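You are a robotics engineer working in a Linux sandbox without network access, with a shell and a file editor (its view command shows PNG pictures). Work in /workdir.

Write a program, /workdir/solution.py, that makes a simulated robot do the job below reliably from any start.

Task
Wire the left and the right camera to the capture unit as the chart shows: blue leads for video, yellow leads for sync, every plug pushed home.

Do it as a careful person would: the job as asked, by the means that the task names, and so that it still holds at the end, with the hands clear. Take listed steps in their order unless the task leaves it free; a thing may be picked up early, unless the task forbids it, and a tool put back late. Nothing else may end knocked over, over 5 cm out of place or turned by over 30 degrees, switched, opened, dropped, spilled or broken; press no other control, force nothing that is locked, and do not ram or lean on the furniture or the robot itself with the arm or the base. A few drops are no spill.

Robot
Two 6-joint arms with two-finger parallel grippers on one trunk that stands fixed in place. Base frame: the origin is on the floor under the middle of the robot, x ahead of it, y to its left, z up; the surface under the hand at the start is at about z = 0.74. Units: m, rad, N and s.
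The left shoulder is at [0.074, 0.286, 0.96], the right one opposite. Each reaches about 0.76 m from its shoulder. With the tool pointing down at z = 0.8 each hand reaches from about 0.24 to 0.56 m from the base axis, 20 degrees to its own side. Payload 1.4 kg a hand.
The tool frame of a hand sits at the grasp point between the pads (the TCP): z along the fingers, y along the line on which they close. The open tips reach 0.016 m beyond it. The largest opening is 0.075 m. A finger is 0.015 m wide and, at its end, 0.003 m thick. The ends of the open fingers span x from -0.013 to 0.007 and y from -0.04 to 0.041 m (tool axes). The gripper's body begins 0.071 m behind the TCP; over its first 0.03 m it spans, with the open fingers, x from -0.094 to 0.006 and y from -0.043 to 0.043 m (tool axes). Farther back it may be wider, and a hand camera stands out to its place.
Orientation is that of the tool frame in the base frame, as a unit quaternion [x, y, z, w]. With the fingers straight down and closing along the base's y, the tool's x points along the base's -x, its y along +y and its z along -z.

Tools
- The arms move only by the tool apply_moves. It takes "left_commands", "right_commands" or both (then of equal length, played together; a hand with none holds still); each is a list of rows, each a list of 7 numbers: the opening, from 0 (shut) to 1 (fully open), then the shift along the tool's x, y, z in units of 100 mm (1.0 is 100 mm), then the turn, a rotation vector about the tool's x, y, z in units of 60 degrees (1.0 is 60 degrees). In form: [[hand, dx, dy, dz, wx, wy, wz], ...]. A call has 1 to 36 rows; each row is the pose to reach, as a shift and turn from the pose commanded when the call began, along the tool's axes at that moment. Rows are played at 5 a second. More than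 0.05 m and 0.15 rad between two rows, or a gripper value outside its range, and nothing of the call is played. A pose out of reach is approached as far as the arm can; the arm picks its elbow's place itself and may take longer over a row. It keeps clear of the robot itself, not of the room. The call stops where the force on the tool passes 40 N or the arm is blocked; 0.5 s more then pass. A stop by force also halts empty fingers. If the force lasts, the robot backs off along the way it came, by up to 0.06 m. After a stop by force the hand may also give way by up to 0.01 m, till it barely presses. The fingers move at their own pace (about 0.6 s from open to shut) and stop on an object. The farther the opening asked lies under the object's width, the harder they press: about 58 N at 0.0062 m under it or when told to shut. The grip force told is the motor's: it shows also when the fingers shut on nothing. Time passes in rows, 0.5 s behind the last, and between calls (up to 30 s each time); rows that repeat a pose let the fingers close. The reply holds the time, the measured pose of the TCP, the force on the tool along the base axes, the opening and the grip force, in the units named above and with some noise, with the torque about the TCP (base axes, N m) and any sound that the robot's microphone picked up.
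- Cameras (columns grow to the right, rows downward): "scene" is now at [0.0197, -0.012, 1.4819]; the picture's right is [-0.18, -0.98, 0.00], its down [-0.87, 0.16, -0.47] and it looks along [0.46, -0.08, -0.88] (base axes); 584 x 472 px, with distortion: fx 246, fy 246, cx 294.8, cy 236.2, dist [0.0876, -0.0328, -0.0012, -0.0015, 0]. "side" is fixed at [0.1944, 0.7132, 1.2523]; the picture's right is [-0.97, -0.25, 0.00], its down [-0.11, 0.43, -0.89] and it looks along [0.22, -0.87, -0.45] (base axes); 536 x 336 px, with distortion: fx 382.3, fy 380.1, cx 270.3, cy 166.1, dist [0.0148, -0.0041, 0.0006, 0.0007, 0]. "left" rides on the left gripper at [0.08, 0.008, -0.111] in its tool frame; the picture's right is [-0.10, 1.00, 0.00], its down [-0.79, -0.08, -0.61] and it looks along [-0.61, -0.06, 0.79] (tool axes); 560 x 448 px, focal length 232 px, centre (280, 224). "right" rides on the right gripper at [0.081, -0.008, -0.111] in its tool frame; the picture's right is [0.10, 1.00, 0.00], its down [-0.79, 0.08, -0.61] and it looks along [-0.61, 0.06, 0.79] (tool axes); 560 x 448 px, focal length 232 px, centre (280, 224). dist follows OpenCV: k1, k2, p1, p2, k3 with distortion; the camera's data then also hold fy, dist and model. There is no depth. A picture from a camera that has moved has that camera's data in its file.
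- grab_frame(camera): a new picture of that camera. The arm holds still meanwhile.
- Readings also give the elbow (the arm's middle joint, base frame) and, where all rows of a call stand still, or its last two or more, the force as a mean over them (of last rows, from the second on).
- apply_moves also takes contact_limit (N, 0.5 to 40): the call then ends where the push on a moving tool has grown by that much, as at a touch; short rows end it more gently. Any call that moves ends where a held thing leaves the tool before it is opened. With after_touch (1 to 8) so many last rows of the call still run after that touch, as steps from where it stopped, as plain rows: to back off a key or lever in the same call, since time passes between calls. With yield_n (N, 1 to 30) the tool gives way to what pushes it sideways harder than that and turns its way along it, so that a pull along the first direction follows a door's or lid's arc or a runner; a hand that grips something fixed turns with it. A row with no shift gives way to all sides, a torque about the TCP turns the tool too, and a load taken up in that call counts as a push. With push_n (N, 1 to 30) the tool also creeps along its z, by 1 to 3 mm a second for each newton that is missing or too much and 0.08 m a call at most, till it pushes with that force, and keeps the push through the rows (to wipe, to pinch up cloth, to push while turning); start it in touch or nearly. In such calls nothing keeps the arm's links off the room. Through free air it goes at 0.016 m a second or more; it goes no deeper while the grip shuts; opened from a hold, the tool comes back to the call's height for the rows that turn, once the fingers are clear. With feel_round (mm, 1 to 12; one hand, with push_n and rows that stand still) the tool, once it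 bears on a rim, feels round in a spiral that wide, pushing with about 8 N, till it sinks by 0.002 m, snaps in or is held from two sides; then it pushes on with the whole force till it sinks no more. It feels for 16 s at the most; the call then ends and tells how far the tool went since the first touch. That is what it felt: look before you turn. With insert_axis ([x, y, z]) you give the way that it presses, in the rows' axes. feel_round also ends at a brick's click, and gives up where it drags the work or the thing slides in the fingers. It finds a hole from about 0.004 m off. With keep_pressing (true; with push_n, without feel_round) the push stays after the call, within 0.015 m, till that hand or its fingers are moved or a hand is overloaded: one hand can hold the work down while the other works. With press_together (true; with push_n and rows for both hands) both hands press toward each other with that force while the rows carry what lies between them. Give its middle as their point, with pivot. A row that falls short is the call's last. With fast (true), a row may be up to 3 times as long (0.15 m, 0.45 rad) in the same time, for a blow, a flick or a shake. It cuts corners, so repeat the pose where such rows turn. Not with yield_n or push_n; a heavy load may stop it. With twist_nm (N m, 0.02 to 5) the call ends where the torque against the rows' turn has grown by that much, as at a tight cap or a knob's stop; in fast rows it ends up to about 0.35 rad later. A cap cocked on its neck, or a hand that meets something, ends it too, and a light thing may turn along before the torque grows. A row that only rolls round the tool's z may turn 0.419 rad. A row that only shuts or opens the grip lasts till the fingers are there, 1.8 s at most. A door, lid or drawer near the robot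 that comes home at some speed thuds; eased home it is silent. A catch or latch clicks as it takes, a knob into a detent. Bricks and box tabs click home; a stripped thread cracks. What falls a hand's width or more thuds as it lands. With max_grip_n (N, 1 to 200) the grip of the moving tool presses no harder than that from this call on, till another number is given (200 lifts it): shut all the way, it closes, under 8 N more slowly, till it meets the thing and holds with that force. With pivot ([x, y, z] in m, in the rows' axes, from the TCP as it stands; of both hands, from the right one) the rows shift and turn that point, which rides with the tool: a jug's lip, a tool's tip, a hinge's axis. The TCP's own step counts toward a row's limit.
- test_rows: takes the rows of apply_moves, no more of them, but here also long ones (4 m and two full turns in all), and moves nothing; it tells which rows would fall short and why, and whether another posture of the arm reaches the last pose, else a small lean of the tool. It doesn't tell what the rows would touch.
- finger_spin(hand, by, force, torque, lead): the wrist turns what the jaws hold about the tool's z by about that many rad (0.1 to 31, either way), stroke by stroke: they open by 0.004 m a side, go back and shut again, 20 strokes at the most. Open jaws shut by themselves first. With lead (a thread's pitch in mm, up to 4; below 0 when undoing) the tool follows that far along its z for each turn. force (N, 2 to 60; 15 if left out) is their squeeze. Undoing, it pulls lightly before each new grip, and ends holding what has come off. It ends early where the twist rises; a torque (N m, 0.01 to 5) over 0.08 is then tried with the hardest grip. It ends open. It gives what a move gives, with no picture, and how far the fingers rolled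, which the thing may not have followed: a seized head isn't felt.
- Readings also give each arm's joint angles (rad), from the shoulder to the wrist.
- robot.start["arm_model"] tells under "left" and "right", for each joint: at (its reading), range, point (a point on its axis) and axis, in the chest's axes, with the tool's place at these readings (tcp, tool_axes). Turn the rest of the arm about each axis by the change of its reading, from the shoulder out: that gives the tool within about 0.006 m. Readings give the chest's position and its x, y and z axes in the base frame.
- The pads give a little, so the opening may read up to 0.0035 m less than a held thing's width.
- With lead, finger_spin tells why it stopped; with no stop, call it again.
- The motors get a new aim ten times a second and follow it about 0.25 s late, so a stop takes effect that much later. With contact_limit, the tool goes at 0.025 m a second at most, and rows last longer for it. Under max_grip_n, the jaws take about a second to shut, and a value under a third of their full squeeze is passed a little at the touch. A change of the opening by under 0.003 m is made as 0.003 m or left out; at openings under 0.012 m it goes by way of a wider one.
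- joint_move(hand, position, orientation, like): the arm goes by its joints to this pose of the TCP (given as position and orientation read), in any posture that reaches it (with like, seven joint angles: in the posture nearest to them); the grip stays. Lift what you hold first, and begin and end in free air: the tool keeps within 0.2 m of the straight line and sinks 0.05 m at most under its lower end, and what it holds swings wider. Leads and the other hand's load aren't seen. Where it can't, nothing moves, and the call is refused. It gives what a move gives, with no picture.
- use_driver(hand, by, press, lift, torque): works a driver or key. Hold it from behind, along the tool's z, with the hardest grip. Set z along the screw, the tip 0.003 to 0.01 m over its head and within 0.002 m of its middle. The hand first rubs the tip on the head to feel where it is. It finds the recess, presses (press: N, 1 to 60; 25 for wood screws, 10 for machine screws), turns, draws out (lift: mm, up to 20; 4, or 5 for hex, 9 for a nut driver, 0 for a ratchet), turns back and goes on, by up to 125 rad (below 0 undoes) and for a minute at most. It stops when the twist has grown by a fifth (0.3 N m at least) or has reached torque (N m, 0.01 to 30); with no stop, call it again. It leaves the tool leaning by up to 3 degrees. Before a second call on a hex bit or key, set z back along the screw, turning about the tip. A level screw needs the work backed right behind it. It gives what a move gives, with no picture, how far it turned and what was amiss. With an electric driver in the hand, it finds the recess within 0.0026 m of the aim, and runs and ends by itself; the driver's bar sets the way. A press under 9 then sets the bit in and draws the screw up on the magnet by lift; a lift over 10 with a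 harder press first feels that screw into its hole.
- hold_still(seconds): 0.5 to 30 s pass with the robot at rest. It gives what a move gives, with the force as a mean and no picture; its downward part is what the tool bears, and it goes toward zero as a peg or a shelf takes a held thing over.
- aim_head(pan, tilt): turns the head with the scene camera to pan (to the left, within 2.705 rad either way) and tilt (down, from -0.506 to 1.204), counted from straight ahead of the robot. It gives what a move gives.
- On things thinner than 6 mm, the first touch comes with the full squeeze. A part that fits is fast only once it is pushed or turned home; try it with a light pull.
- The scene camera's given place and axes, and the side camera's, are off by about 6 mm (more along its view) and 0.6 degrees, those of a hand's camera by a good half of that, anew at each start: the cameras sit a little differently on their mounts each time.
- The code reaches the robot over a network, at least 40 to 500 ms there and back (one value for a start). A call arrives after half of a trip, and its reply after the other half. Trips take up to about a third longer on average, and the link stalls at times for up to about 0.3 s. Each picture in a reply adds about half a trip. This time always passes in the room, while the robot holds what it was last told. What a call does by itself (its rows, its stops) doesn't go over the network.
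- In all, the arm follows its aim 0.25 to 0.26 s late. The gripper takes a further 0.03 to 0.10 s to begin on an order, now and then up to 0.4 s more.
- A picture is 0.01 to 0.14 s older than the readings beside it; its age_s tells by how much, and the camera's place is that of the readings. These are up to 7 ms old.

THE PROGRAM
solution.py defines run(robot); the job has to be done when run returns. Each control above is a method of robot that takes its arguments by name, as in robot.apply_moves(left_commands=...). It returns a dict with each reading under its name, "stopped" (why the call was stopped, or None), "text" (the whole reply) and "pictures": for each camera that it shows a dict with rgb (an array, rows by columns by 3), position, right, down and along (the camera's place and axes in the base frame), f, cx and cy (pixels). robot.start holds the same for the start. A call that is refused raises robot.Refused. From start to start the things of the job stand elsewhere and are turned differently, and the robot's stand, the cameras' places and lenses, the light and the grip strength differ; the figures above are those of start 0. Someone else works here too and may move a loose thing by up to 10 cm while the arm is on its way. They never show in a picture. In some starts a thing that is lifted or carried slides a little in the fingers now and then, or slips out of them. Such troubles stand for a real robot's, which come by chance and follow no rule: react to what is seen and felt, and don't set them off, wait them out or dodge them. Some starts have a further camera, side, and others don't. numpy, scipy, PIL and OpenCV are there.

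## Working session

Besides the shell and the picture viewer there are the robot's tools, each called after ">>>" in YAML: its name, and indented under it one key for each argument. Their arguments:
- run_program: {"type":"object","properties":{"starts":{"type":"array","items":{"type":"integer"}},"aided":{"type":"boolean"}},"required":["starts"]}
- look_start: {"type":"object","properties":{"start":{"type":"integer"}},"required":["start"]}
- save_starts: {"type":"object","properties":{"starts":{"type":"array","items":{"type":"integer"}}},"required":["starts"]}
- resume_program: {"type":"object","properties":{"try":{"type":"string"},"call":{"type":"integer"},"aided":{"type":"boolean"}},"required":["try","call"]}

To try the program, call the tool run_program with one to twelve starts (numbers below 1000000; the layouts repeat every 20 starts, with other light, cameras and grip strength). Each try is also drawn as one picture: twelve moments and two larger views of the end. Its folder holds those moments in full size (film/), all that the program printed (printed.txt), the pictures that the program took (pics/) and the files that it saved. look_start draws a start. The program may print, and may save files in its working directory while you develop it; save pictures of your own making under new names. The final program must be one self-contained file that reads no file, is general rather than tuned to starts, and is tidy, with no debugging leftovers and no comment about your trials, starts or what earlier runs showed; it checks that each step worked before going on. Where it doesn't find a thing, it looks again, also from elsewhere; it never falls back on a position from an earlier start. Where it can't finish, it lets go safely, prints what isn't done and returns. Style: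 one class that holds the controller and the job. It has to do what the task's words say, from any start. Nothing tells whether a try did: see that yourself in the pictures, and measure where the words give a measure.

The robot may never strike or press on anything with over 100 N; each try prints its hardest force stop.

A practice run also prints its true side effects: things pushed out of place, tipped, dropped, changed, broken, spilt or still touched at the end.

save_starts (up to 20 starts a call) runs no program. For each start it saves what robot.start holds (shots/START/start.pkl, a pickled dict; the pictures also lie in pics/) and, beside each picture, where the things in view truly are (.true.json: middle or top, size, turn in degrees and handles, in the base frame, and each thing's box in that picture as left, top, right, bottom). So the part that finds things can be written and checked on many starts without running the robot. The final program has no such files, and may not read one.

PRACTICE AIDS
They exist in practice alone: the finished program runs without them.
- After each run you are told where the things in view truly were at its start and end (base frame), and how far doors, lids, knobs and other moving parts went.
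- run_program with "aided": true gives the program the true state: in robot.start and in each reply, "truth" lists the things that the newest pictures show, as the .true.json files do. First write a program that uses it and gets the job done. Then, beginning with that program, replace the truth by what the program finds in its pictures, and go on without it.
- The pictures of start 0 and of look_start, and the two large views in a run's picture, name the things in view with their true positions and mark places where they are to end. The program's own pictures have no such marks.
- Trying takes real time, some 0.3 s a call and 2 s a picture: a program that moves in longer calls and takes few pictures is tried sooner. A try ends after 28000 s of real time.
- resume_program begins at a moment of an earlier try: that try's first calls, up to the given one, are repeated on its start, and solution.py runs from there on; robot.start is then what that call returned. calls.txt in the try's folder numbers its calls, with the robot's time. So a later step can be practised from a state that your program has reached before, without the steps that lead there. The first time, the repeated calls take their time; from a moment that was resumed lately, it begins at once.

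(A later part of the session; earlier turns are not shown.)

>>> run_program:
  starts: [6000,6001,6002,6003,6004,6005,6006,6007,6008,6009]

```text
start 6000: the program ran to its end; ended at 793 s after 346 calls; force stops 0; side effects: none; picture: runs/052_start6000/film.png
truly, at the start (base frame, m): video lead middle [0.243, -0.04, 0.743]; video plug middle [0.263, 0.208, 0.747], turned -5.0 degrees; video plug middle [0.222, -0.288, 0.747], turned 175.0 degrees; sync lead middle [0.395, -0.036, 0.743]; sync plug middle [0.367, 0.223, 0.747], turned 4.0 degrees; sync plug middle [0.423, -0.295, 0.747], turned -175.0 degrees; video lead middle [0.325, -0.03, 0.743]; video plug middle [0.333, 0.219, 0.747], turned -2.0 degrees; video plug middle [0.316, -0.278, 0.747], turned 178.0 degrees; sync lead middle [0.401, -0.11, 0.746]; sync plug middle [0.411, 0.151, 0.747], turned 177.0 degrees; sync plug middle [0.401, -0.371, 0.747], turned 1.0 degrees
truly, at the end (base frame, m): video lead middle [0.357, -0.203, 0.77]; video plug middle [0.472, -0.084, 0.795], turned -90.0 degrees; video plug middle [0.472, -0.332, 0.8], turned -90.0 degrees; sync lead middle [0.353, -0.009, 0.765]; sync plug middle [0.473, 0.112, 0.8], turned -90.0 degrees; sync plug middle [0.473, -0.136, 0.795], turned -90.0 degrees; video lead middle [0.371, 0.02, 0.769]; video plug middle [0.473, 0.148, 0.8], turned -90.0 degrees; video plug middle [0.473, -0.032, 0.795], turned -90.0 degrees; sync lead middle [0.383, -0.212, 0.777]; sync plug middle [0.473, -0.188, 0.795], turned 89.0 degrees; sync plug middle [0.473, -0.368, 0.8], turned 89.0 degrees

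start 6001: the program ran to its end; ended at 775 s after 317 calls; force stops 0; side effects: none; picture: runs/052_start6001/film.png
truly, at the start (base frame, m): video lead middle [0.241, 0.099, 0.743]; video plug middle [0.233, 0.348, 0.747], turned 2.0 degrees; video plug middle [0.249, -0.149, 0.747], turned -178.0 degrees; sync lead middle [0.298, 0.073, 0.743]; sync plug middle [0.294, 0.334, 0.747], turned 1.0 degrees; sync plug middle [0.302, -0.188, 0.747], turned -179.0 degrees; video lead middle [0.444, 0.109, 0.743]; video plug middle [0.435, 0.357, 0.747], turned 3.0 degrees; video plug middle [0.45, -0.139, 0.747], turned -178.0 degrees; sync lead middle [0.392, 0.003, 0.743]; sync plug middle [0.394, 0.263, 0.747], turned 8.0 degrees; sync plug middle [0.361, -0.256, 0.747], turned 173.0 degrees
truly, at the end (base frame, m): video lead middle [0.357, -0.055, 0.768]; video plug middle [0.473, 0.066, 0.795], turned -90.0 degrees; video plug middle [0.472, -0.182, 0.8], turned -90.0 degrees; sync lead middle [0.351, 0.143, 0.767]; sync plug middle [0.473, 0.262, 0.8], turned -90.0 degrees; sync plug middle [0.473, 0.014, 0.795], turned -90.0 degrees; video lead middle [0.38, 0.155, 0.774]; video plug middle [0.473, 0.298, 0.8], turned -90.0 degrees; video plug middle [0.472, 0.117, 0.795], turned -89.0 degrees; sync lead middle [0.375, -0.077, 0.767]; sync plug middle [0.473, -0.038, 0.795], turned -90.0 degrees; sync plug middle [0.473, -0.218, 0.8], turned -90.0 degrees

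start 6002: the program ran to its end; ended at 711 s after 313 calls; force stops 0; side effects: none; picture: runs/052_start6002/film.png
truly, at the start (base frame, m): video lead middle [0.232, 0.036, 0.743]; video plug middle [0.234, 0.285, 0.747], turned -1.0 degrees; video plug middle [0.229, -0.212, 0.747], turned 179.0 degrees; sync lead middle [0.427, 0.208, 0.748]; sync plug middle [0.422, 0.469, 0.747], turned 5.0 degrees; sync plug middle [0.405, -0.052, 0.747], turned 178.0 degrees; video lead middle [0.342, 0.139, 0.743]; video plug middle [0.342, 0.387, 0.747], turned -3.0 degrees; video plug middle [0.344, -0.109, 0.747], turned -180.0 degrees; sync lead middle [0.443, 0.042, 0.743]; sync plug middle [0.35, 0.281, 0.747], turned 32.0 degrees; sync plug middle [0.499, -0.21, 0.747], turned -163.0 degrees
truly, at the end (base frame, m): video lead middle [0.357, -0.005, 0.769]; video plug middle [0.473, 0.116, 0.795], turned -90.0 degrees; video plug middle [0.472, -0.132, 0.8], turned -90.0 degrees; sync lead middle [0.349, 0.186, 0.767]; sync plug middle [0.473, 0.312, 0.8], turned -94.0 degrees; sync plug middle [0.473, 0.064, 0.795], turned 88.0 degrees; video lead middle [0.38, 0.204, 0.78]; video plug middle [0.473, 0.348, 0.8], turned -90.0 degrees; video plug middle [0.473, 0.168, 0.795], turned -90.0 degrees; sync lead middle [0.374, -0.028, 0.768]; sync plug middle [0.473, 0.012, 0.795], turned -90.0 degrees; sync plug middle [0.473, -0.168, 0.8], turned -90.0 degrees

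start 6003: the program ran to its end; ended at 898 s after 373 calls; force stops 0; side effects: none; picture: runs/052_start6003/film.png
truly, at the start (base frame, m): video lead middle [0.224, -0.095, 0.743]; video plug middle [0.229, 0.154, 0.747], turned -1.0 degrees; video plug middle [0.22, -0.343, 0.747], turned 179.0 degrees; sync lead middle [0.296, -0.171, 0.743]; sync plug middle [0.318, 0.088, 0.747], turned 6.0 degrees; sync plug middle [0.233, -0.423, 0.747], turned 165.0 degrees; video lead middle [0.388, -0.021, 0.744]; video plug middle [0.432, 0.223, 0.747], turned -5.0 degrees; video plug middle [0.33, -0.262, 0.747], turned 169.0 degrees; sync lead middle [0.4, -0.007, 0.744]; sync plug middle [0.383, 0.254, 0.747], turned -174.0 degrees; sync plug middle [0.413, -0.267, 0.747], turned 3.0 degrees
truly, at the end (base frame, m): video lead middle [0.355, -0.204, 0.775]; video plug middle [0.472, -0.084, 0.795], turned -90.0 degrees; video plug middle [0.472, -0.332, 0.8], turned -90.0 degrees; sync lead middle [0.344, -0.276, 0.767]; sync plug middle [0.473, -0.188, 0.795], turned -90.0 degrees; sync plug middle [0.473, -0.368, 0.8], turned -90.0 degrees; video lead middle [0.352, 0.059, 0.768]; video plug middle [0.473, 0.148, 0.8], turned -90.0 degrees; video plug middle [0.473, -0.032, 0.795], turned -90.0 degrees; sync lead middle [0.349, -0.012, 0.772]; sync plug middle [0.473, 0.112, 0.8], turned 90.0 degrees; sync plug middle [0.473, -0.136, 0.795], turned 90.0 degrees

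start 6004: the program ran to its end; ended at 880 s after 360 calls; force stops 0; side effects: none; picture: runs/052_start6004/film.png
truly, at the start (base frame, m): video lead middle [0.284, -0.131, 0.744]; video plug middle [0.247, 0.113, 0.747], turned 4.0 degrees; video plug middle [0.329, -0.374, 0.747], turned -170.0 degrees; sync lead middle [0.283, -0.14, 0.743]; sync plug middle [0.308, 0.12, 0.747], turned -1.0 degrees; sync plug middle [0.252, -0.4, 0.747], turned 174.0 degrees; video lead middle [0.339, 0.116, 0.743]; video plug middle [0.33, 0.365, 0.747], turned 3.0 degrees; video plug middle [0.353, -0.132, 0.747], turned -174.0 degrees; sync lead middle [0.367, -0.002, 0.743]; sync plug middle [0.406, 0.257, 0.747], turned -9.0 degrees; sync plug middle [0.327, -0.259, 0.747], turned 171.0 degrees
truly, at the end (base frame, m): video lead middle [0.357, -0.111, 0.767]; video plug middle [0.472, 0.016, 0.795], turned -90.0 degrees; video plug middle [0.472, -0.232, 0.8], turned -90.0 degrees; sync lead middle [0.351, 0.094, 0.769]; sync plug middle [0.473, 0.212, 0.8], turned -90.0 degrees; sync plug middle [0.473, -0.036, 0.795], turned -90.0 degrees; video lead middle [0.374, 0.11, 0.773]; video plug middle [0.472, 0.248, 0.8], turned -90.0 degrees; video plug middle [0.472, 0.067, 0.795], turned -89.0 degrees; sync lead middle [0.378, -0.123, 0.768]; sync plug middle [0.473, -0.088, 0.795], turned -91.0 degrees; sync plug middle [0.473, -0.268, 0.8], turned -90.0 degrees
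Setback: the fingers did not close on the plug as they should
Setback: the plug has slid in the fingers

start 6005: the program ran to its end; ended at 681 s after 273 calls; force stops 0; side effects: none; picture: runs/052_start6005/film.png
truly, at the start (base frame, m): video lead middle [0.294, 0.138, 0.743]; video plug middle [0.304, 0.386, 0.747], turned -2.0 degrees; video plug middle [0.285, -0.111, 0.747], turned 178.0 degrees; sync lead middle [0.453, 0.162, 0.744]; sync plug middle [0.388, 0.414, 0.747], turned 12.0 degrees; sync plug middle [0.51, -0.092, 0.747], turned -169.0 degrees; video lead middle [0.418, 0.029, 0.744]; video plug middle [0.479, 0.266, 0.748], turned -25.0 degrees; video plug middle [0.409, -0.219, 0.747], turned -178.0 degrees; sync lead middle [0.494, 0.194, 0.743]; sync plug middle [0.511, 0.447, 0.747], turned 13.0 degrees; sync plug middle [0.44, -0.057, 0.747], turned 175.0 degrees
truly, at the end (base frame, m): video lead middle [0.4, 0.266, 0.769]; video plug middle [0.523, 0.348, 0.8], turned -90.0 degrees; video plug middle [0.523, 0.168, 0.795], turned -90.0 degrees; sync lead middle [0.434, -0.01, 0.774]; sync plug middle [0.523, 0.012, 0.795], turned 90.0 degrees; sync plug middle [0.523, -0.168, 0.8], turned 89.0 degrees; video lead middle [0.412, -0.005, 0.764]; video plug middle [0.523, 0.116, 0.795], turned -90.0 degrees; video plug middle [0.522, -0.132, 0.8], turned -90.0 degrees; sync lead middle [0.43, 0.141, 0.773]; sync plug middle [0.523, 0.312, 0.8], turned -89.0 degrees; sync plug middle [0.523, 0.064, 0.795], turned -89.0 degrees

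start 6006: the program ran to its end; ended at 728 s after 301 calls; force stops 0; side effects: none; picture: runs/052_start6006/film.png
truly, at the start (base frame, m): video lead middle [0.395, 0.055, 0.743]; video plug middle [0.343, 0.296, 0.747], turned 8.0 degrees; video plug middle [0.426, -0.187, 0.749], turned 178.0 degrees; sync lead middle [0.288, -0.043, 0.743]; sync plug middle [0.311, 0.217, 0.747], turned -5.0 degrees; sync plug middle [0.265, -0.303, 0.747], turned 175.0 degrees; video lead middle [0.404, -0.102, 0.744]; video plug middle [0.456, 0.141, 0.747], turned -12.0 degrees; video plug middle [0.354, -0.345, 0.747], turned 169.0 degrees; sync lead middle [0.436, -0.04, 0.745]; sync plug middle [0.408, 0.217, 0.747], turned 5.0 degrees; sync plug middle [0.429, -0.298, 0.747], turned 173.0 degrees
truly, at the end (base frame, m): video lead middle [0.36, 0.08, 0.768]; video plug middle [0.473, 0.198, 0.8], turned -90.0 degrees; video plug middle [0.472, 0.017, 0.795], turned -89.0 degrees; sync lead middle [0.343, -0.224, 0.768]; sync plug middle [0.473, -0.138, 0.795], turned -90.0 degrees; sync plug middle [0.473, -0.318, 0.8], turned -90.0 degrees; video lead middle [0.367, -0.131, 0.773]; video plug middle [0.472, -0.034, 0.795], turned -90.0 degrees; video plug middle [0.472, -0.282, 0.8], turned -90.0 degrees; sync lead middle [0.356, 0.068, 0.77]; sync plug middle [0.473, 0.162, 0.8], turned -90.0 degrees; sync plug middle [0.473, -0.086, 0.795], turned -90.0 degrees

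start 6007: the program ran to its end; ended at 785 s after 339 calls; force stops 0; side effects: none; picture: runs/052_start6007/film.png
truly, at the start (base frame, m): video lead middle [0.334, -0.065, 0.744]; video plug middle [0.271, 0.173, 0.747], turned 6.0 degrees; video plug middle [0.384, -0.303, 0.747], turned -179.0 degrees; sync lead middle [0.346, -0.039, 0.743]; sync plug middle [0.349, 0.22, 0.747], turned 4.0 degrees; sync plug middle [0.315, -0.295, 0.747], turned 177.0 degrees; video lead middle [0.396, 0.031, 0.743]; video plug middle [0.392, 0.28, 0.747], turned 1.0 degrees; video plug middle [0.398, -0.217, 0.747], turned -179.0 degrees; sync lead middle [0.497, -0.059, 0.743]; sync plug middle [0.503, 0.202, 0.747], turned -1.0 degrees; sync plug middle [0.491, -0.32, 0.747], turned 179.0 degrees
truly, at the end (base frame, m): video lead middle [0.407, -0.054, 0.769]; video plug middle [0.523, 0.066, 0.795], turned -90.0 degrees; video plug middle [0.522, -0.182, 0.8], turned -90.0 degrees; sync lead middle [0.4, 0.142, 0.769]; sync plug middle [0.523, 0.262, 0.8], turned -90.0 degrees; sync plug middle [0.523, 0.014, 0.795], turned -90.0 degrees; video lead middle [0.418, 0.175, 0.767]; video plug middle [0.523, 0.298, 0.8], turned -90.0 degrees; video plug middle [0.523, 0.118, 0.795], turned -90.0 degrees; sync lead middle [0.437, -0.059, 0.777]; sync plug middle [0.523, -0.038, 0.795], turned -91.0 degrees; sync plug middle [0.523, -0.218, 0.8], turned -91.0 degrees

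start 6008: the program ran to its end; ended at 741 s after 323 calls; force stops 0; side effects: none; picture: runs/052_start6008/film.png
truly, at the start (base frame, m): video lead middle [0.29, 0.163, 0.743]; video plug middle [0.304, 0.411, 0.747], turned -3.0 degrees; video plug middle [0.276, -0.085, 0.747], turned 177.0 degrees; sync lead middle [0.333, 0.014, 0.743]; sync plug middle [0.351, 0.274, 0.747], turned -4.0 degrees; sync plug middle [0.314, -0.246, 0.747], turned 176.0 degrees; video lead middle [0.386, -0.068, 0.743]; video plug middle [0.376, 0.18, 0.747], turned 2.0 degrees; video plug middle [0.394, -0.316, 0.747], turned -178.0 degrees; sync lead middle [0.488, 0.054, 0.743]; sync plug middle [0.492, 0.315, 0.747], turned -1.0 degrees; sync plug middle [0.483, -0.207, 0.747], turned 179.0 degrees
truly, at the end (base frame, m): video lead middle [0.401, 0.218, 0.771]; video plug middle [0.522, 0.298, 0.8], turned -90.0 degrees; video plug middle [0.522, 0.118, 0.795], turned -89.0 degrees; sync lead middle [0.401, 0.141, 0.768]; sync plug middle [0.523, 0.262, 0.8], turned -91.0 degrees; sync plug middle [0.523, 0.014, 0.795], turned -90.0 degrees; video lead middle [0.408, -0.057, 0.77]; video plug middle [0.523, 0.066, 0.795], turned -90.0 degrees; video plug middle [0.522, -0.182, 0.8], turned -90.0 degrees; sync lead middle [0.395, -0.129, 0.767]; sync plug middle [0.523, -0.038, 0.795], turned -90.0 degrees; sync plug middle [0.523, -0.218, 0.8], turned -90.0 degrees

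start 6009: the program ran to its end; ended at 799 s after 311 calls; force stops 0; side effects: none; picture: runs/052_start6009/film.png
truly, at the start (base frame, m): video lead middle [0.303, 0.078, 0.746]; video plug middle [0.332, 0.323, 0.747], turned -5.0 degrees; video plug middle [0.258, -0.165, 0.747], turned 164.0 degrees; sync lead middle [0.32, -0.063, 0.744]; sync plug middle [0.288, 0.195, 0.747], turned 12.0 degrees; sync plug middle [0.345, -0.322, 0.747], turned -173.0 degrees; video lead middle [0.395, -0.147, 0.744]; video plug middle [0.327, 0.092, 0.747], turned 16.0 degrees; video plug middle [0.458, -0.387, 0.747], turned -165.0 degrees; sync lead middle [0.399, -0.046, 0.743]; sync plug middle [0.416, 0.214, 0.747], turned -4.0 degrees; sync plug middle [0.381, -0.305, 0.747], turned 180.0 degrees
truly, at the end (base frame, m): video lead middle [0.352, 0.138, 0.769]; video plug middle [0.472, 0.248, 0.8], turned -89.0 degrees; video plug middle [0.473, 0.068, 0.795], turned -90.0 degrees; sync lead middle [0.354, 0.096, 0.768]; sync plug middle [0.473, 0.212, 0.8], turned -90.0 degrees; sync plug middle [0.473, -0.036, 0.795], turned -90.0 degrees; video lead middle [0.36, -0.106, 0.766]; video plug middle [0.472, 0.016, 0.795], turned -90.0 degrees; video plug middle [0.472, -0.232, 0.8], turned -90.0 degrees; sync lead middle [0.364, -0.136, 0.771]; sync plug middle [0.473, -0.088, 0.795], turned -90.0 degrees; sync plug middle [0.473, -0.268, 0.8], turned -90.0 degrees
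```

View /workdir/runs/052_start6002/film.png

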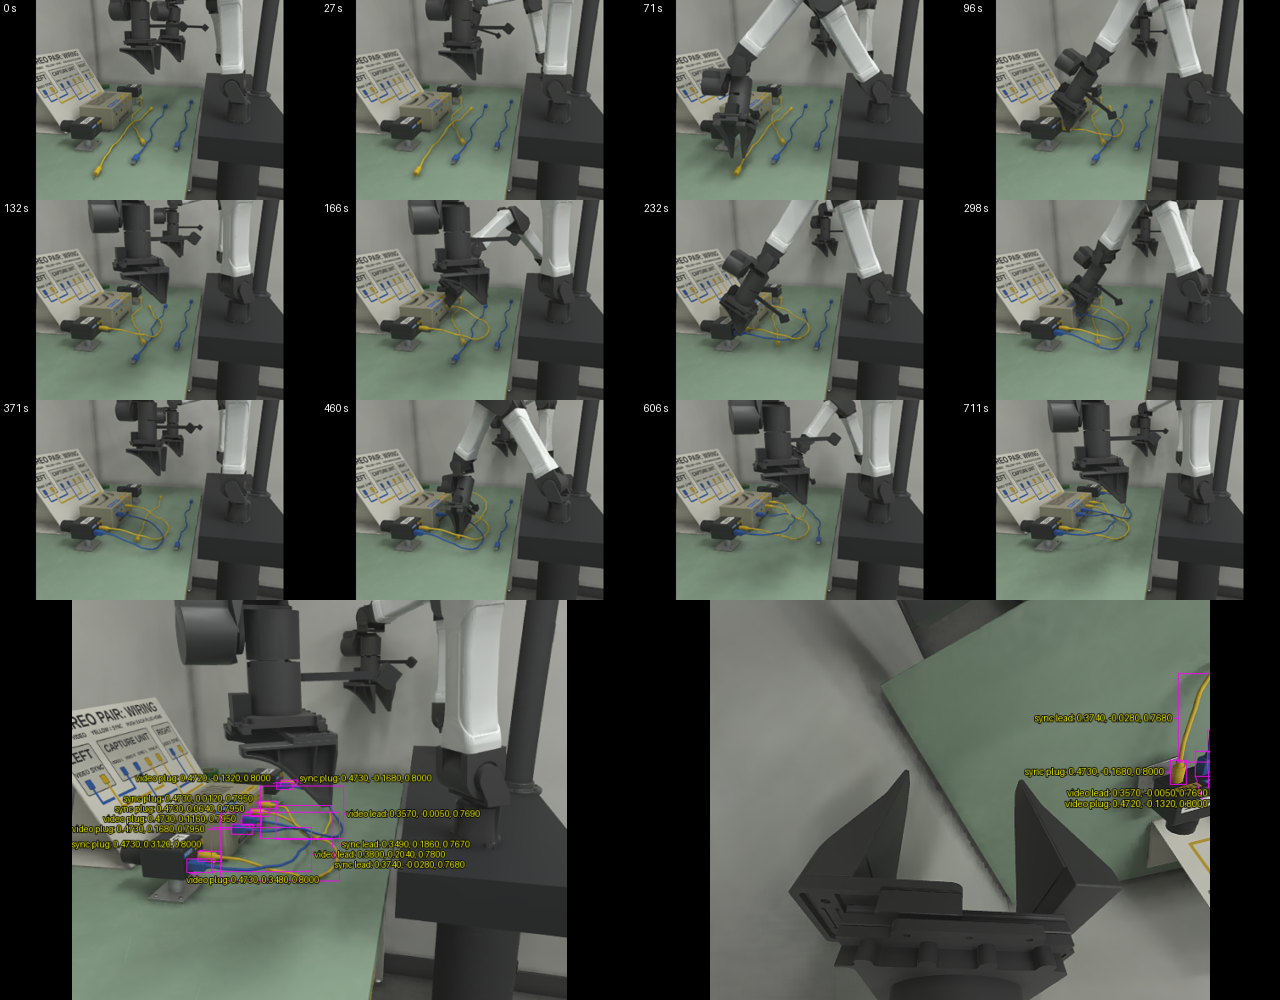

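```bash
cd /workdir && md5sum solution.py && ls runs/052_start6002/pics | tail -12
```

```text
4e143c78c72e46f65945f26e1e8eb416  solution.py
338_right.json
338_right.png
341_right.json
341_right.png
350_right.json
350_right.png
352_right.json
352_right.png
354_left.json
354_left.png
356_left.json
356_left.png
```

>>> run_program:
  starts: [6010,6011,6012,6013,6014,6015,6016,6017,6018,6019]

```text
start 6010: the program ran to its end; ended at 842 s after 350 calls; force stops 0; side effects: none; picture: runs/053_start6010/film.png
truly, at the start (base frame, m): video lead middle [0.398, 0.004, 0.743]; video plug middle [0.423, 0.251, 0.747], turned -6.0 degrees; video plug middle [0.373, -0.243, 0.747], turned 174.0 degrees; sync lead middle [0.333, 0.076, 0.743]; sync plug middle [0.356, 0.336, 0.747], turned -5.0 degrees; sync plug middle [0.309, -0.184, 0.747], turned 175.0 degrees; video lead middle [0.486, -0.047, 0.743]; video plug middle [0.51, 0.201, 0.747], turned -6.0 degrees; video plug middle [0.46, -0.294, 0.747], turned 174.0 degrees; sync lead middle [0.466, 0.05, 0.743]; sync plug middle [0.518, 0.306, 0.747], turned -11.0 degrees; sync plug middle [0.414, -0.205, 0.747], turned 169.0 degrees
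truly, at the end (base frame, m): video lead middle [0.401, 0.276, 0.769]; video plug middle [0.523, 0.348, 0.8], turned -90.0 degrees; video plug middle [0.522, 0.168, 0.795], turned -90.0 degrees; sync lead middle [0.401, 0.19, 0.767]; sync plug middle [0.523, 0.312, 0.8], turned -90.0 degrees; sync plug middle [0.523, 0.064, 0.795], turned -90.0 degrees; video lead middle [0.41, -0.007, 0.767]; video plug middle [0.523, 0.116, 0.795], turned -90.0 degrees; video plug middle [0.522, -0.132, 0.8], turned -90.0 degrees; sync lead middle [0.395, -0.079, 0.767]; sync plug middle [0.523, 0.012, 0.795], turned -90.0 degrees; sync plug middle [0.523, -0.168, 0.8], turned -90.0 degrees

start 6011: the program ran to its end; ended at 1024 s after 404 calls; force stops 0; side effects: none; picture: runs/053_start6011/film.png
truly, at the start (base frame, m): video lead middle [0.233, -0.178, 0.743]; video plug middle [0.223, 0.07, 0.747], turned 2.0 degrees; video plug middle [0.244, -0.426, 0.747], turned -178.0 degrees; sync lead middle [0.393, -0.031, 0.743]; sync plug middle [0.418, 0.228, 0.747], turned 1.0 degrees; sync plug middle [0.369, -0.292, 0.747], turned 175.0 degrees; video lead middle [0.426, -0.183, 0.743]; video plug middle [0.477, 0.059, 0.747], turned -8.0 degrees; video plug middle [0.362, -0.421, 0.747], turned 169.0 degrees; sync lead middle [0.391, -0.036, 0.745]; sync plug middle [0.357, 0.222, 0.747], turned 3.0 degrees; sync plug middle [0.438, -0.293, 0.748], turned -171.0 degrees
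truly, at the end (base frame, m): video lead middle [0.35, 0.066, 0.768]; video plug middle [0.473, 0.148, 0.8], turned -90.0 degrees; video plug middle [0.472, -0.032, 0.795], turned -90.0 degrees; sync lead middle [0.353, -0.022, 0.767]; sync plug middle [0.473, 0.112, 0.8], turned -90.0 degrees; sync plug middle [0.473, -0.136, 0.795], turned -90.0 degrees; video lead middle [0.358, -0.211, 0.767]; video plug middle [0.472, -0.084, 0.795], turned -90.0 degrees; video plug middle [0.472, -0.332, 0.8], turned -90.0 degrees; sync lead middle [0.359, -0.247, 0.768]; sync plug middle [0.473, -0.188, 0.795], turned -90.0 degrees; sync plug middle [0.473, -0.368, 0.8], turned -90.0 degrees
Setback: the fingers did not close on the plug as they should

start 6012: the program ran to its end; ended at 993 s after 376 calls; force stops 0; side effects: none; picture: runs/053_start6012/film.png
truly, at the start (base frame, m): video lead middle [0.242, -0.055, 0.743]; video plug middle [0.246, 0.193, 0.747], turned -1.0 degrees; video plug middle [0.239, -0.304, 0.747], turned 179.0 degrees; sync lead middle [0.341, 0.084, 0.743]; sync plug middle [0.328, 0.345, 0.747], turned 4.0 degrees; sync plug middle [0.336, -0.176, 0.747], turned 177.0 degrees; video lead middle [0.464, 0.067, 0.743]; video plug middle [0.488, 0.314, 0.747], turned -6.0 degrees; video plug middle [0.439, -0.18, 0.747], turned 174.0 degrees; sync lead middle [0.395, -0.053, 0.743]; sync plug middle [0.429, 0.206, 0.747], turned -8.0 degrees; sync plug middle [0.359, -0.311, 0.747], turned 173.0 degrees
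truly, at the end (base frame, m): video lead middle [0.349, 0.166, 0.769]; video plug middle [0.473, 0.248, 0.8], turned -90.0 degrees; video plug middle [0.473, 0.068, 0.795], turned -90.0 degrees; sync lead middle [0.351, 0.092, 0.768]; sync plug middle [0.473, 0.212, 0.8], turned -90.0 degrees; sync plug middle [0.473, -0.036, 0.795], turned -90.0 degrees; video lead middle [0.359, -0.108, 0.768]; video plug middle [0.473, 0.016, 0.795], turned -90.0 degrees; video plug middle [0.472, -0.232, 0.8], turned -90.0 degrees; sync lead middle [0.346, -0.177, 0.766]; sync plug middle [0.473, -0.088, 0.795], turned -90.0 degrees; sync plug middle [0.473, -0.268, 0.8], turned -90.0 degrees
Setback: as the plug sits in the fingers, they would touch the device before it is home

start 6013: the program ran to its end; ended at 878 s after 380 calls; force stops 0; side effects: none; picture: runs/053_start6013/film.png
truly, at the start (base frame, m): video lead middle [0.238, -0.053, 0.743]; video plug middle [0.259, 0.194, 0.747], turned -5.0 degrees; video plug middle [0.216, -0.301, 0.747], turned 175.0 degrees; sync lead middle [0.307, 0.009, 0.743]; sync plug middle [0.297, 0.27, 0.747], turned 2.0 degrees; sync plug middle [0.317, -0.251, 0.747], turned -178.0 degrees; video lead middle [0.408, -0.089, 0.743]; video plug middle [0.36, 0.154, 0.747], turned 11.0 degrees; video plug middle [0.456, -0.333, 0.747], turned -169.0 degrees; sync lead middle [0.407, 0.068, 0.743]; sync plug middle [0.352, 0.324, 0.747], turned 12.0 degrees; sync plug middle [0.46, -0.187, 0.747], turned -168.0 degrees
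truly, at the end (base frame, m): video lead middle [0.35, 0.216, 0.768]; video plug middle [0.473, 0.298, 0.8], turned -90.0 degrees; video plug middle [0.473, 0.118, 0.795], turned -90.0 degrees; sync lead middle [0.343, -0.125, 0.768]; sync plug middle [0.473, -0.038, 0.795], turned -90.0 degrees; sync plug middle [0.473, -0.218, 0.8], turned -90.0 degrees; video lead middle [0.359, -0.057, 0.767]; video plug middle [0.472, 0.066, 0.795], turned -90.0 degrees; video plug middle [0.472, -0.182, 0.8], turned -90.0 degrees; sync lead middle [0.352, 0.137, 0.765]; sync plug middle [0.473, 0.262, 0.8], turned -90.0 degrees; sync plug middle [0.473, 0.014, 0.795], turned -90.0 degrees
Setback: the right arm's move fell short: stopped in row 7 (right hand): the held thing left the tool

start 6014: the program ran to its end; ended at 705 s after 300 calls; force stops 0; side effects: none; picture: runs/053_start6014/film.png
truly, at the start (base frame, m): video lead middle [0.304, 0.058, 0.743]; video plug middle [0.283, 0.306, 0.747], turned 5.0 degrees; video plug middle [0.325, -0.19, 0.747], turned -175.0 degrees; sync lead middle [0.458, 0.082, 0.745]; sync plug middle [0.441, 0.336, 0.747], turned -9.0 degrees; sync plug middle [0.464, -0.173, 0.747], turned 168.0 degrees; video lead middle [0.439, 0.088, 0.743]; video plug middle [0.49, 0.332, 0.747], turned -11.0 degrees; video plug middle [0.39, -0.156, 0.747], turned 169.0 degrees; sync lead middle [0.511, -0.11, 0.743]; sync plug middle [0.475, 0.148, 0.747], turned 8.0 degrees; sync plug middle [0.547, -0.369, 0.747], turned -172.0 degrees
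truly, at the end (base frame, m): video lead middle [0.406, -0.105, 0.77]; video plug middle [0.522, 0.016, 0.795], turned -90.0 degrees; video plug middle [0.522, -0.232, 0.8], turned -90.0 degrees; sync lead middle [0.405, 0.077, 0.765]; sync plug middle [0.523, 0.212, 0.8], turned -90.0 degrees; sync plug middle [0.523, -0.036, 0.795], turned -90.0 degrees; video lead middle [0.401, 0.161, 0.768]; video plug middle [0.523, 0.248, 0.8], turned -90.0 degrees; video plug middle [0.523, 0.068, 0.795], turned -90.0 degrees; sync lead middle [0.407, -0.146, 0.766]; sync plug middle [0.523, -0.088, 0.795], turned -91.0 degrees; sync plug middle [0.523, -0.268, 0.8], turned -90.0 degrees

start 6015: the program ran to its end; ended at 761 s after 318 calls; force stops 0; side effects: none; picture: runs/053_start6015/film.png
truly, at the start (base frame, m): video lead middle [0.344, 0.015, 0.744]; video plug middle [0.38, 0.261, 0.747], turned -4.0 degrees; video plug middle [0.301, -0.23, 0.747], turned 173.0 degrees; sync lead middle [0.329, -0.005, 0.743]; sync plug middle [0.323, 0.255, 0.747], turned -2.0 degrees; sync plug middle [0.334, -0.265, 0.747], turned 178.0 degrees; video lead middle [0.43, -0.228, 0.743]; video plug middle [0.486, 0.014, 0.747], turned -13.0 degrees; video plug middle [0.372, -0.47, 0.747], turned 167.0 degrees; sync lead middle [0.442, -0.004, 0.743]; sync plug middle [0.484, 0.25, 0.747], turned -7.0 degrees; sync plug middle [0.334, -0.233, 0.755], turned 139.0 degrees
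truly, at the end (base frame, m): video lead middle [0.4, 0.066, 0.768]; video plug middle [0.522, 0.148, 0.8], turned -91.0 degrees; video plug middle [0.523, -0.032, 0.795], turned -90.0 degrees; sync lead middle [0.393, -0.275, 0.768]; sync plug middle [0.523, -0.188, 0.795], turned -90.0 degrees; sync plug middle [0.523, -0.368, 0.8], turned -90.0 degrees; video lead middle [0.41, -0.208, 0.767]; video plug middle [0.522, -0.084, 0.795], turned -90.0 degrees; video plug middle [0.522, -0.332, 0.8], turned -90.0 degrees; sync lead middle [0.402, -0.012, 0.767]; sync plug middle [0.523, 0.112, 0.8], turned -90.0 degrees; sync plug middle [0.523, -0.136, 0.795], turned -90.0 degrees

start 6016: the program ran to its end; ended at 725 s after 312 calls; force stops 0; side effects: none; picture: runs/053_start6016/film.png
truly, at the start (base frame, m): video lead middle [0.292, -0.057, 0.743]; video plug middle [0.312, 0.191, 0.747], turned -5.0 degrees; video plug middle [0.271, -0.304, 0.747], turned 175.0 degrees; sync lead middle [0.383, -0.158, 0.743]; sync plug middle [0.375, 0.103, 0.747], turned 2.0 degrees; sync plug middle [0.391, -0.419, 0.747], turned -178.0 degrees; video lead middle [0.403, 0.031, 0.743]; video plug middle [0.405, 0.28, 0.747], turned -1.0 degrees; video plug middle [0.409, -0.217, 0.747], turned -176.0 degrees; sync lead middle [0.472, 0.073, 0.743]; sync plug middle [0.479, 0.334, 0.747], turned -2.0 degrees; sync plug middle [0.463, -0.188, 0.747], turned 178.0 degrees
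truly, at the end (base frame, m): video lead middle [0.405, -0.155, 0.772]; video plug middle [0.522, -0.034, 0.795], turned -90.0 degrees; video plug middle [0.522, -0.282, 0.8], turned -90.0 degrees; sync lead middle [0.394, -0.225, 0.768]; sync plug middle [0.523, -0.138, 0.795], turned -90.0 degrees; sync plug middle [0.523, -0.318, 0.8], turned -90.0 degrees; video lead middle [0.403, 0.103, 0.769]; video plug middle [0.523, 0.198, 0.8], turned -90.0 degrees; video plug middle [0.522, 0.018, 0.795], turned -90.0 degrees; sync lead middle [0.403, 0.038, 0.766]; sync plug middle [0.523, 0.162, 0.8], turned -90.0 degrees; sync plug middle [0.523, -0.086, 0.795], turned -90.0 degrees

start 6017: the program ran to its end; ended at 736 s after 293 calls; force stops 0; side effects: none; picture: runs/053_start6017/film.png
truly, at the start (base frame, m): video lead middle [0.266, -0.094, 0.743]; video plug middle [0.261, 0.154, 0.747], turned 1.0 degrees; video plug middle [0.271, -0.343, 0.747], turned -179.0 degrees; sync lead middle [0.451, -0.07, 0.743]; sync plug middle [0.389, 0.183, 0.747], turned 13.0 degrees; sync plug middle [0.506, -0.325, 0.747], turned -173.0 degrees; video lead middle [0.484, -0.129, 0.745]; video plug middle [0.525, 0.114, 0.747], turned 1.0 degrees; video plug middle [0.4, -0.361, 0.747], turned 158.0 degrees; sync lead middle [0.465, -0.036, 0.744]; sync plug middle [0.447, 0.215, 0.747], turned 23.0 degrees; sync plug middle [0.461, -0.288, 0.747], turned -166.0 degrees
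truly, at the end (base frame, m): video lead middle [0.4, 0.066, 0.769]; video plug middle [0.523, 0.148, 0.8], turned -90.0 degrees; video plug middle [0.522, -0.032, 0.795], turned -90.0 degrees; sync lead middle [0.396, -0.252, 0.772]; sync plug middle [0.523, -0.188, 0.795], turned -90.0 degrees; sync plug middle [0.523, -0.368, 0.8], turned 90.0 degrees; video lead middle [0.409, -0.215, 0.772]; video plug middle [0.522, -0.084, 0.795], turned -90.0 degrees; video plug middle [0.522, -0.332, 0.8], turned -90.0 degrees; sync lead middle [0.403, -0.015, 0.766]; sync plug middle [0.523, 0.112, 0.8], turned -90.0 degrees; sync plug middle [0.523, -0.136, 0.795], turned -90.0 degrees

start 6018: the program ran to its end; ended at 718 s after 311 calls; force stops 0; side effects: none; picture: runs/053_start6018/film.png
truly, at the start (base frame, m): video lead middle [0.357, 0.044, 0.744]; video plug middle [0.344, 0.288, 0.747], turned 14.0 degrees; video plug middle [0.295, -0.19, 0.748], turned 154.0 degrees; sync lead middle [0.301, 0.021, 0.743]; sync plug middle [0.267, 0.278, 0.747], turned 1.0 degrees; sync plug middle [0.353, -0.234, 0.747], turned -171.0 degrees; video lead middle [0.479, 0.086, 0.743]; video plug middle [0.461, 0.334, 0.747], turned 4.0 degrees; video plug middle [0.495, -0.162, 0.747], turned -176.0 degrees; sync lead middle [0.421, 0.041, 0.743]; sync plug middle [0.422, 0.302, 0.747], turned 0.0 degrees; sync plug middle [0.419, -0.22, 0.747], turned 180.0 degrees
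truly, at the end (base frame, m): video lead middle [0.408, -0.103, 0.768]; video plug middle [0.522, 0.016, 0.795], turned -90.0 degrees; video plug middle [0.522, -0.232, 0.8], turned -90.0 degrees; sync lead middle [0.409, -0.15, 0.771]; sync plug middle [0.523, -0.088, 0.795], turned -90.0 degrees; sync plug middle [0.523, -0.268, 0.8], turned -90.0 degrees; video lead middle [0.401, 0.161, 0.769]; video plug middle [0.522, 0.248, 0.8], turned -90.0 degrees; video plug middle [0.522, 0.068, 0.795], turned -90.0 degrees; sync lead middle [0.401, 0.087, 0.767]; sync plug middle [0.523, 0.212, 0.8], turned -90.0 degrees; sync plug middle [0.523, -0.036, 0.795], turned -90.0 degrees

start 6019: the program ran to its end; ended at 824 s after 359 calls; force stops 0; side effects: none; picture: runs/053_start6019/film.png
truly, at the start (base frame, m): video lead middle [0.231, 0.068, 0.743]; video plug middle [0.249, 0.316, 0.747], turned -4.0 degrees; video plug middle [0.213, -0.18, 0.747], turned 176.0 degrees; sync lead middle [0.416, 0.203, 0.743]; sync plug middle [0.391, 0.462, 0.747], turned 1.0 degrees; sync plug middle [0.49, -0.045, 0.747], turned -155.0 degrees; video lead middle [0.401, -0.033, 0.743]; video plug middle [0.431, 0.213, 0.747], turned -14.0 degrees; video plug middle [0.386, -0.28, 0.747], turned 177.0 degrees; sync lead middle [0.377, 0.122, 0.743]; sync plug middle [0.345, 0.381, 0.747], turned 7.0 degrees; sync plug middle [0.414, -0.136, 0.747], turned -168.0 degrees
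truly, at the end (base frame, m): video lead middle [0.348, 0.259, 0.771]; video plug middle [0.473, 0.348, 0.8], turned -89.0 degrees; video plug middle [0.473, 0.168, 0.795], turned -90.0 degrees; sync lead middle [0.352, 0.192, 0.767]; sync plug middle [0.473, 0.312, 0.8], turned -90.0 degrees; sync plug middle [0.473, 0.064, 0.795], turned -90.0 degrees; video lead middle [0.359, -0.007, 0.767]; video plug middle [0.472, 0.116, 0.795], turned -90.0 degrees; video plug middle [0.472, -0.132, 0.799], turned -90.0 degrees; sync lead middle [0.344, -0.077, 0.768]; sync plug middle [0.473, 0.012, 0.795], turned -90.0 degrees; sync plug middle [0.473, -0.168, 0.8], turned -90.0 degrees
Setback: a video plug lay on its side
```

```bash
cd /workdir && md5sum solution.py runs/053_start6019/solution.py runs/052_start6000/solution.py && sed -n 1,22p solution.py && grep -c "^class " solution.py && grep -n "^class \|^def run" solution.py; grep -nE "truth|pickle|open\(|imwrite|self\.trace" solution.py
```

```text
4e143c78c72e46f65945f26e1e8eb416  solution.py
4e143c78c72e46f65945f26e1e8eb416  runs/053_start6019/solution.py
4e143c78c72e46f65945f26e1e8eb416  runs/052_start6000/solution.py
"""Wire a stereo pair of cameras to its capture unit with four patch leads.

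All seeing is done with the two hand cameras. The rig (unit and cameras) is the
reference: every picture that shows it also calibrates the arm that took it.
The joints are soft and sticky, so moves and pushes are planned joint by joint.
"""
from contextlib import suppress
from itertools import islice, product
from types import SimpleNamespace as Record

import cv2
import numpy as np
from scipy.spatial import cKDTree

X, Y, Z = np.eye(3)
HANDS = ("left", "right")
SIDE = {"left": 1, "right": -1}
TABLE = 0.74
FULL_OPENING = 0.075


# ---------------------------------------------------------------- geometry
2
868:class Setback(Exception):
872:class Wiring:
1588:def run(robot):
```

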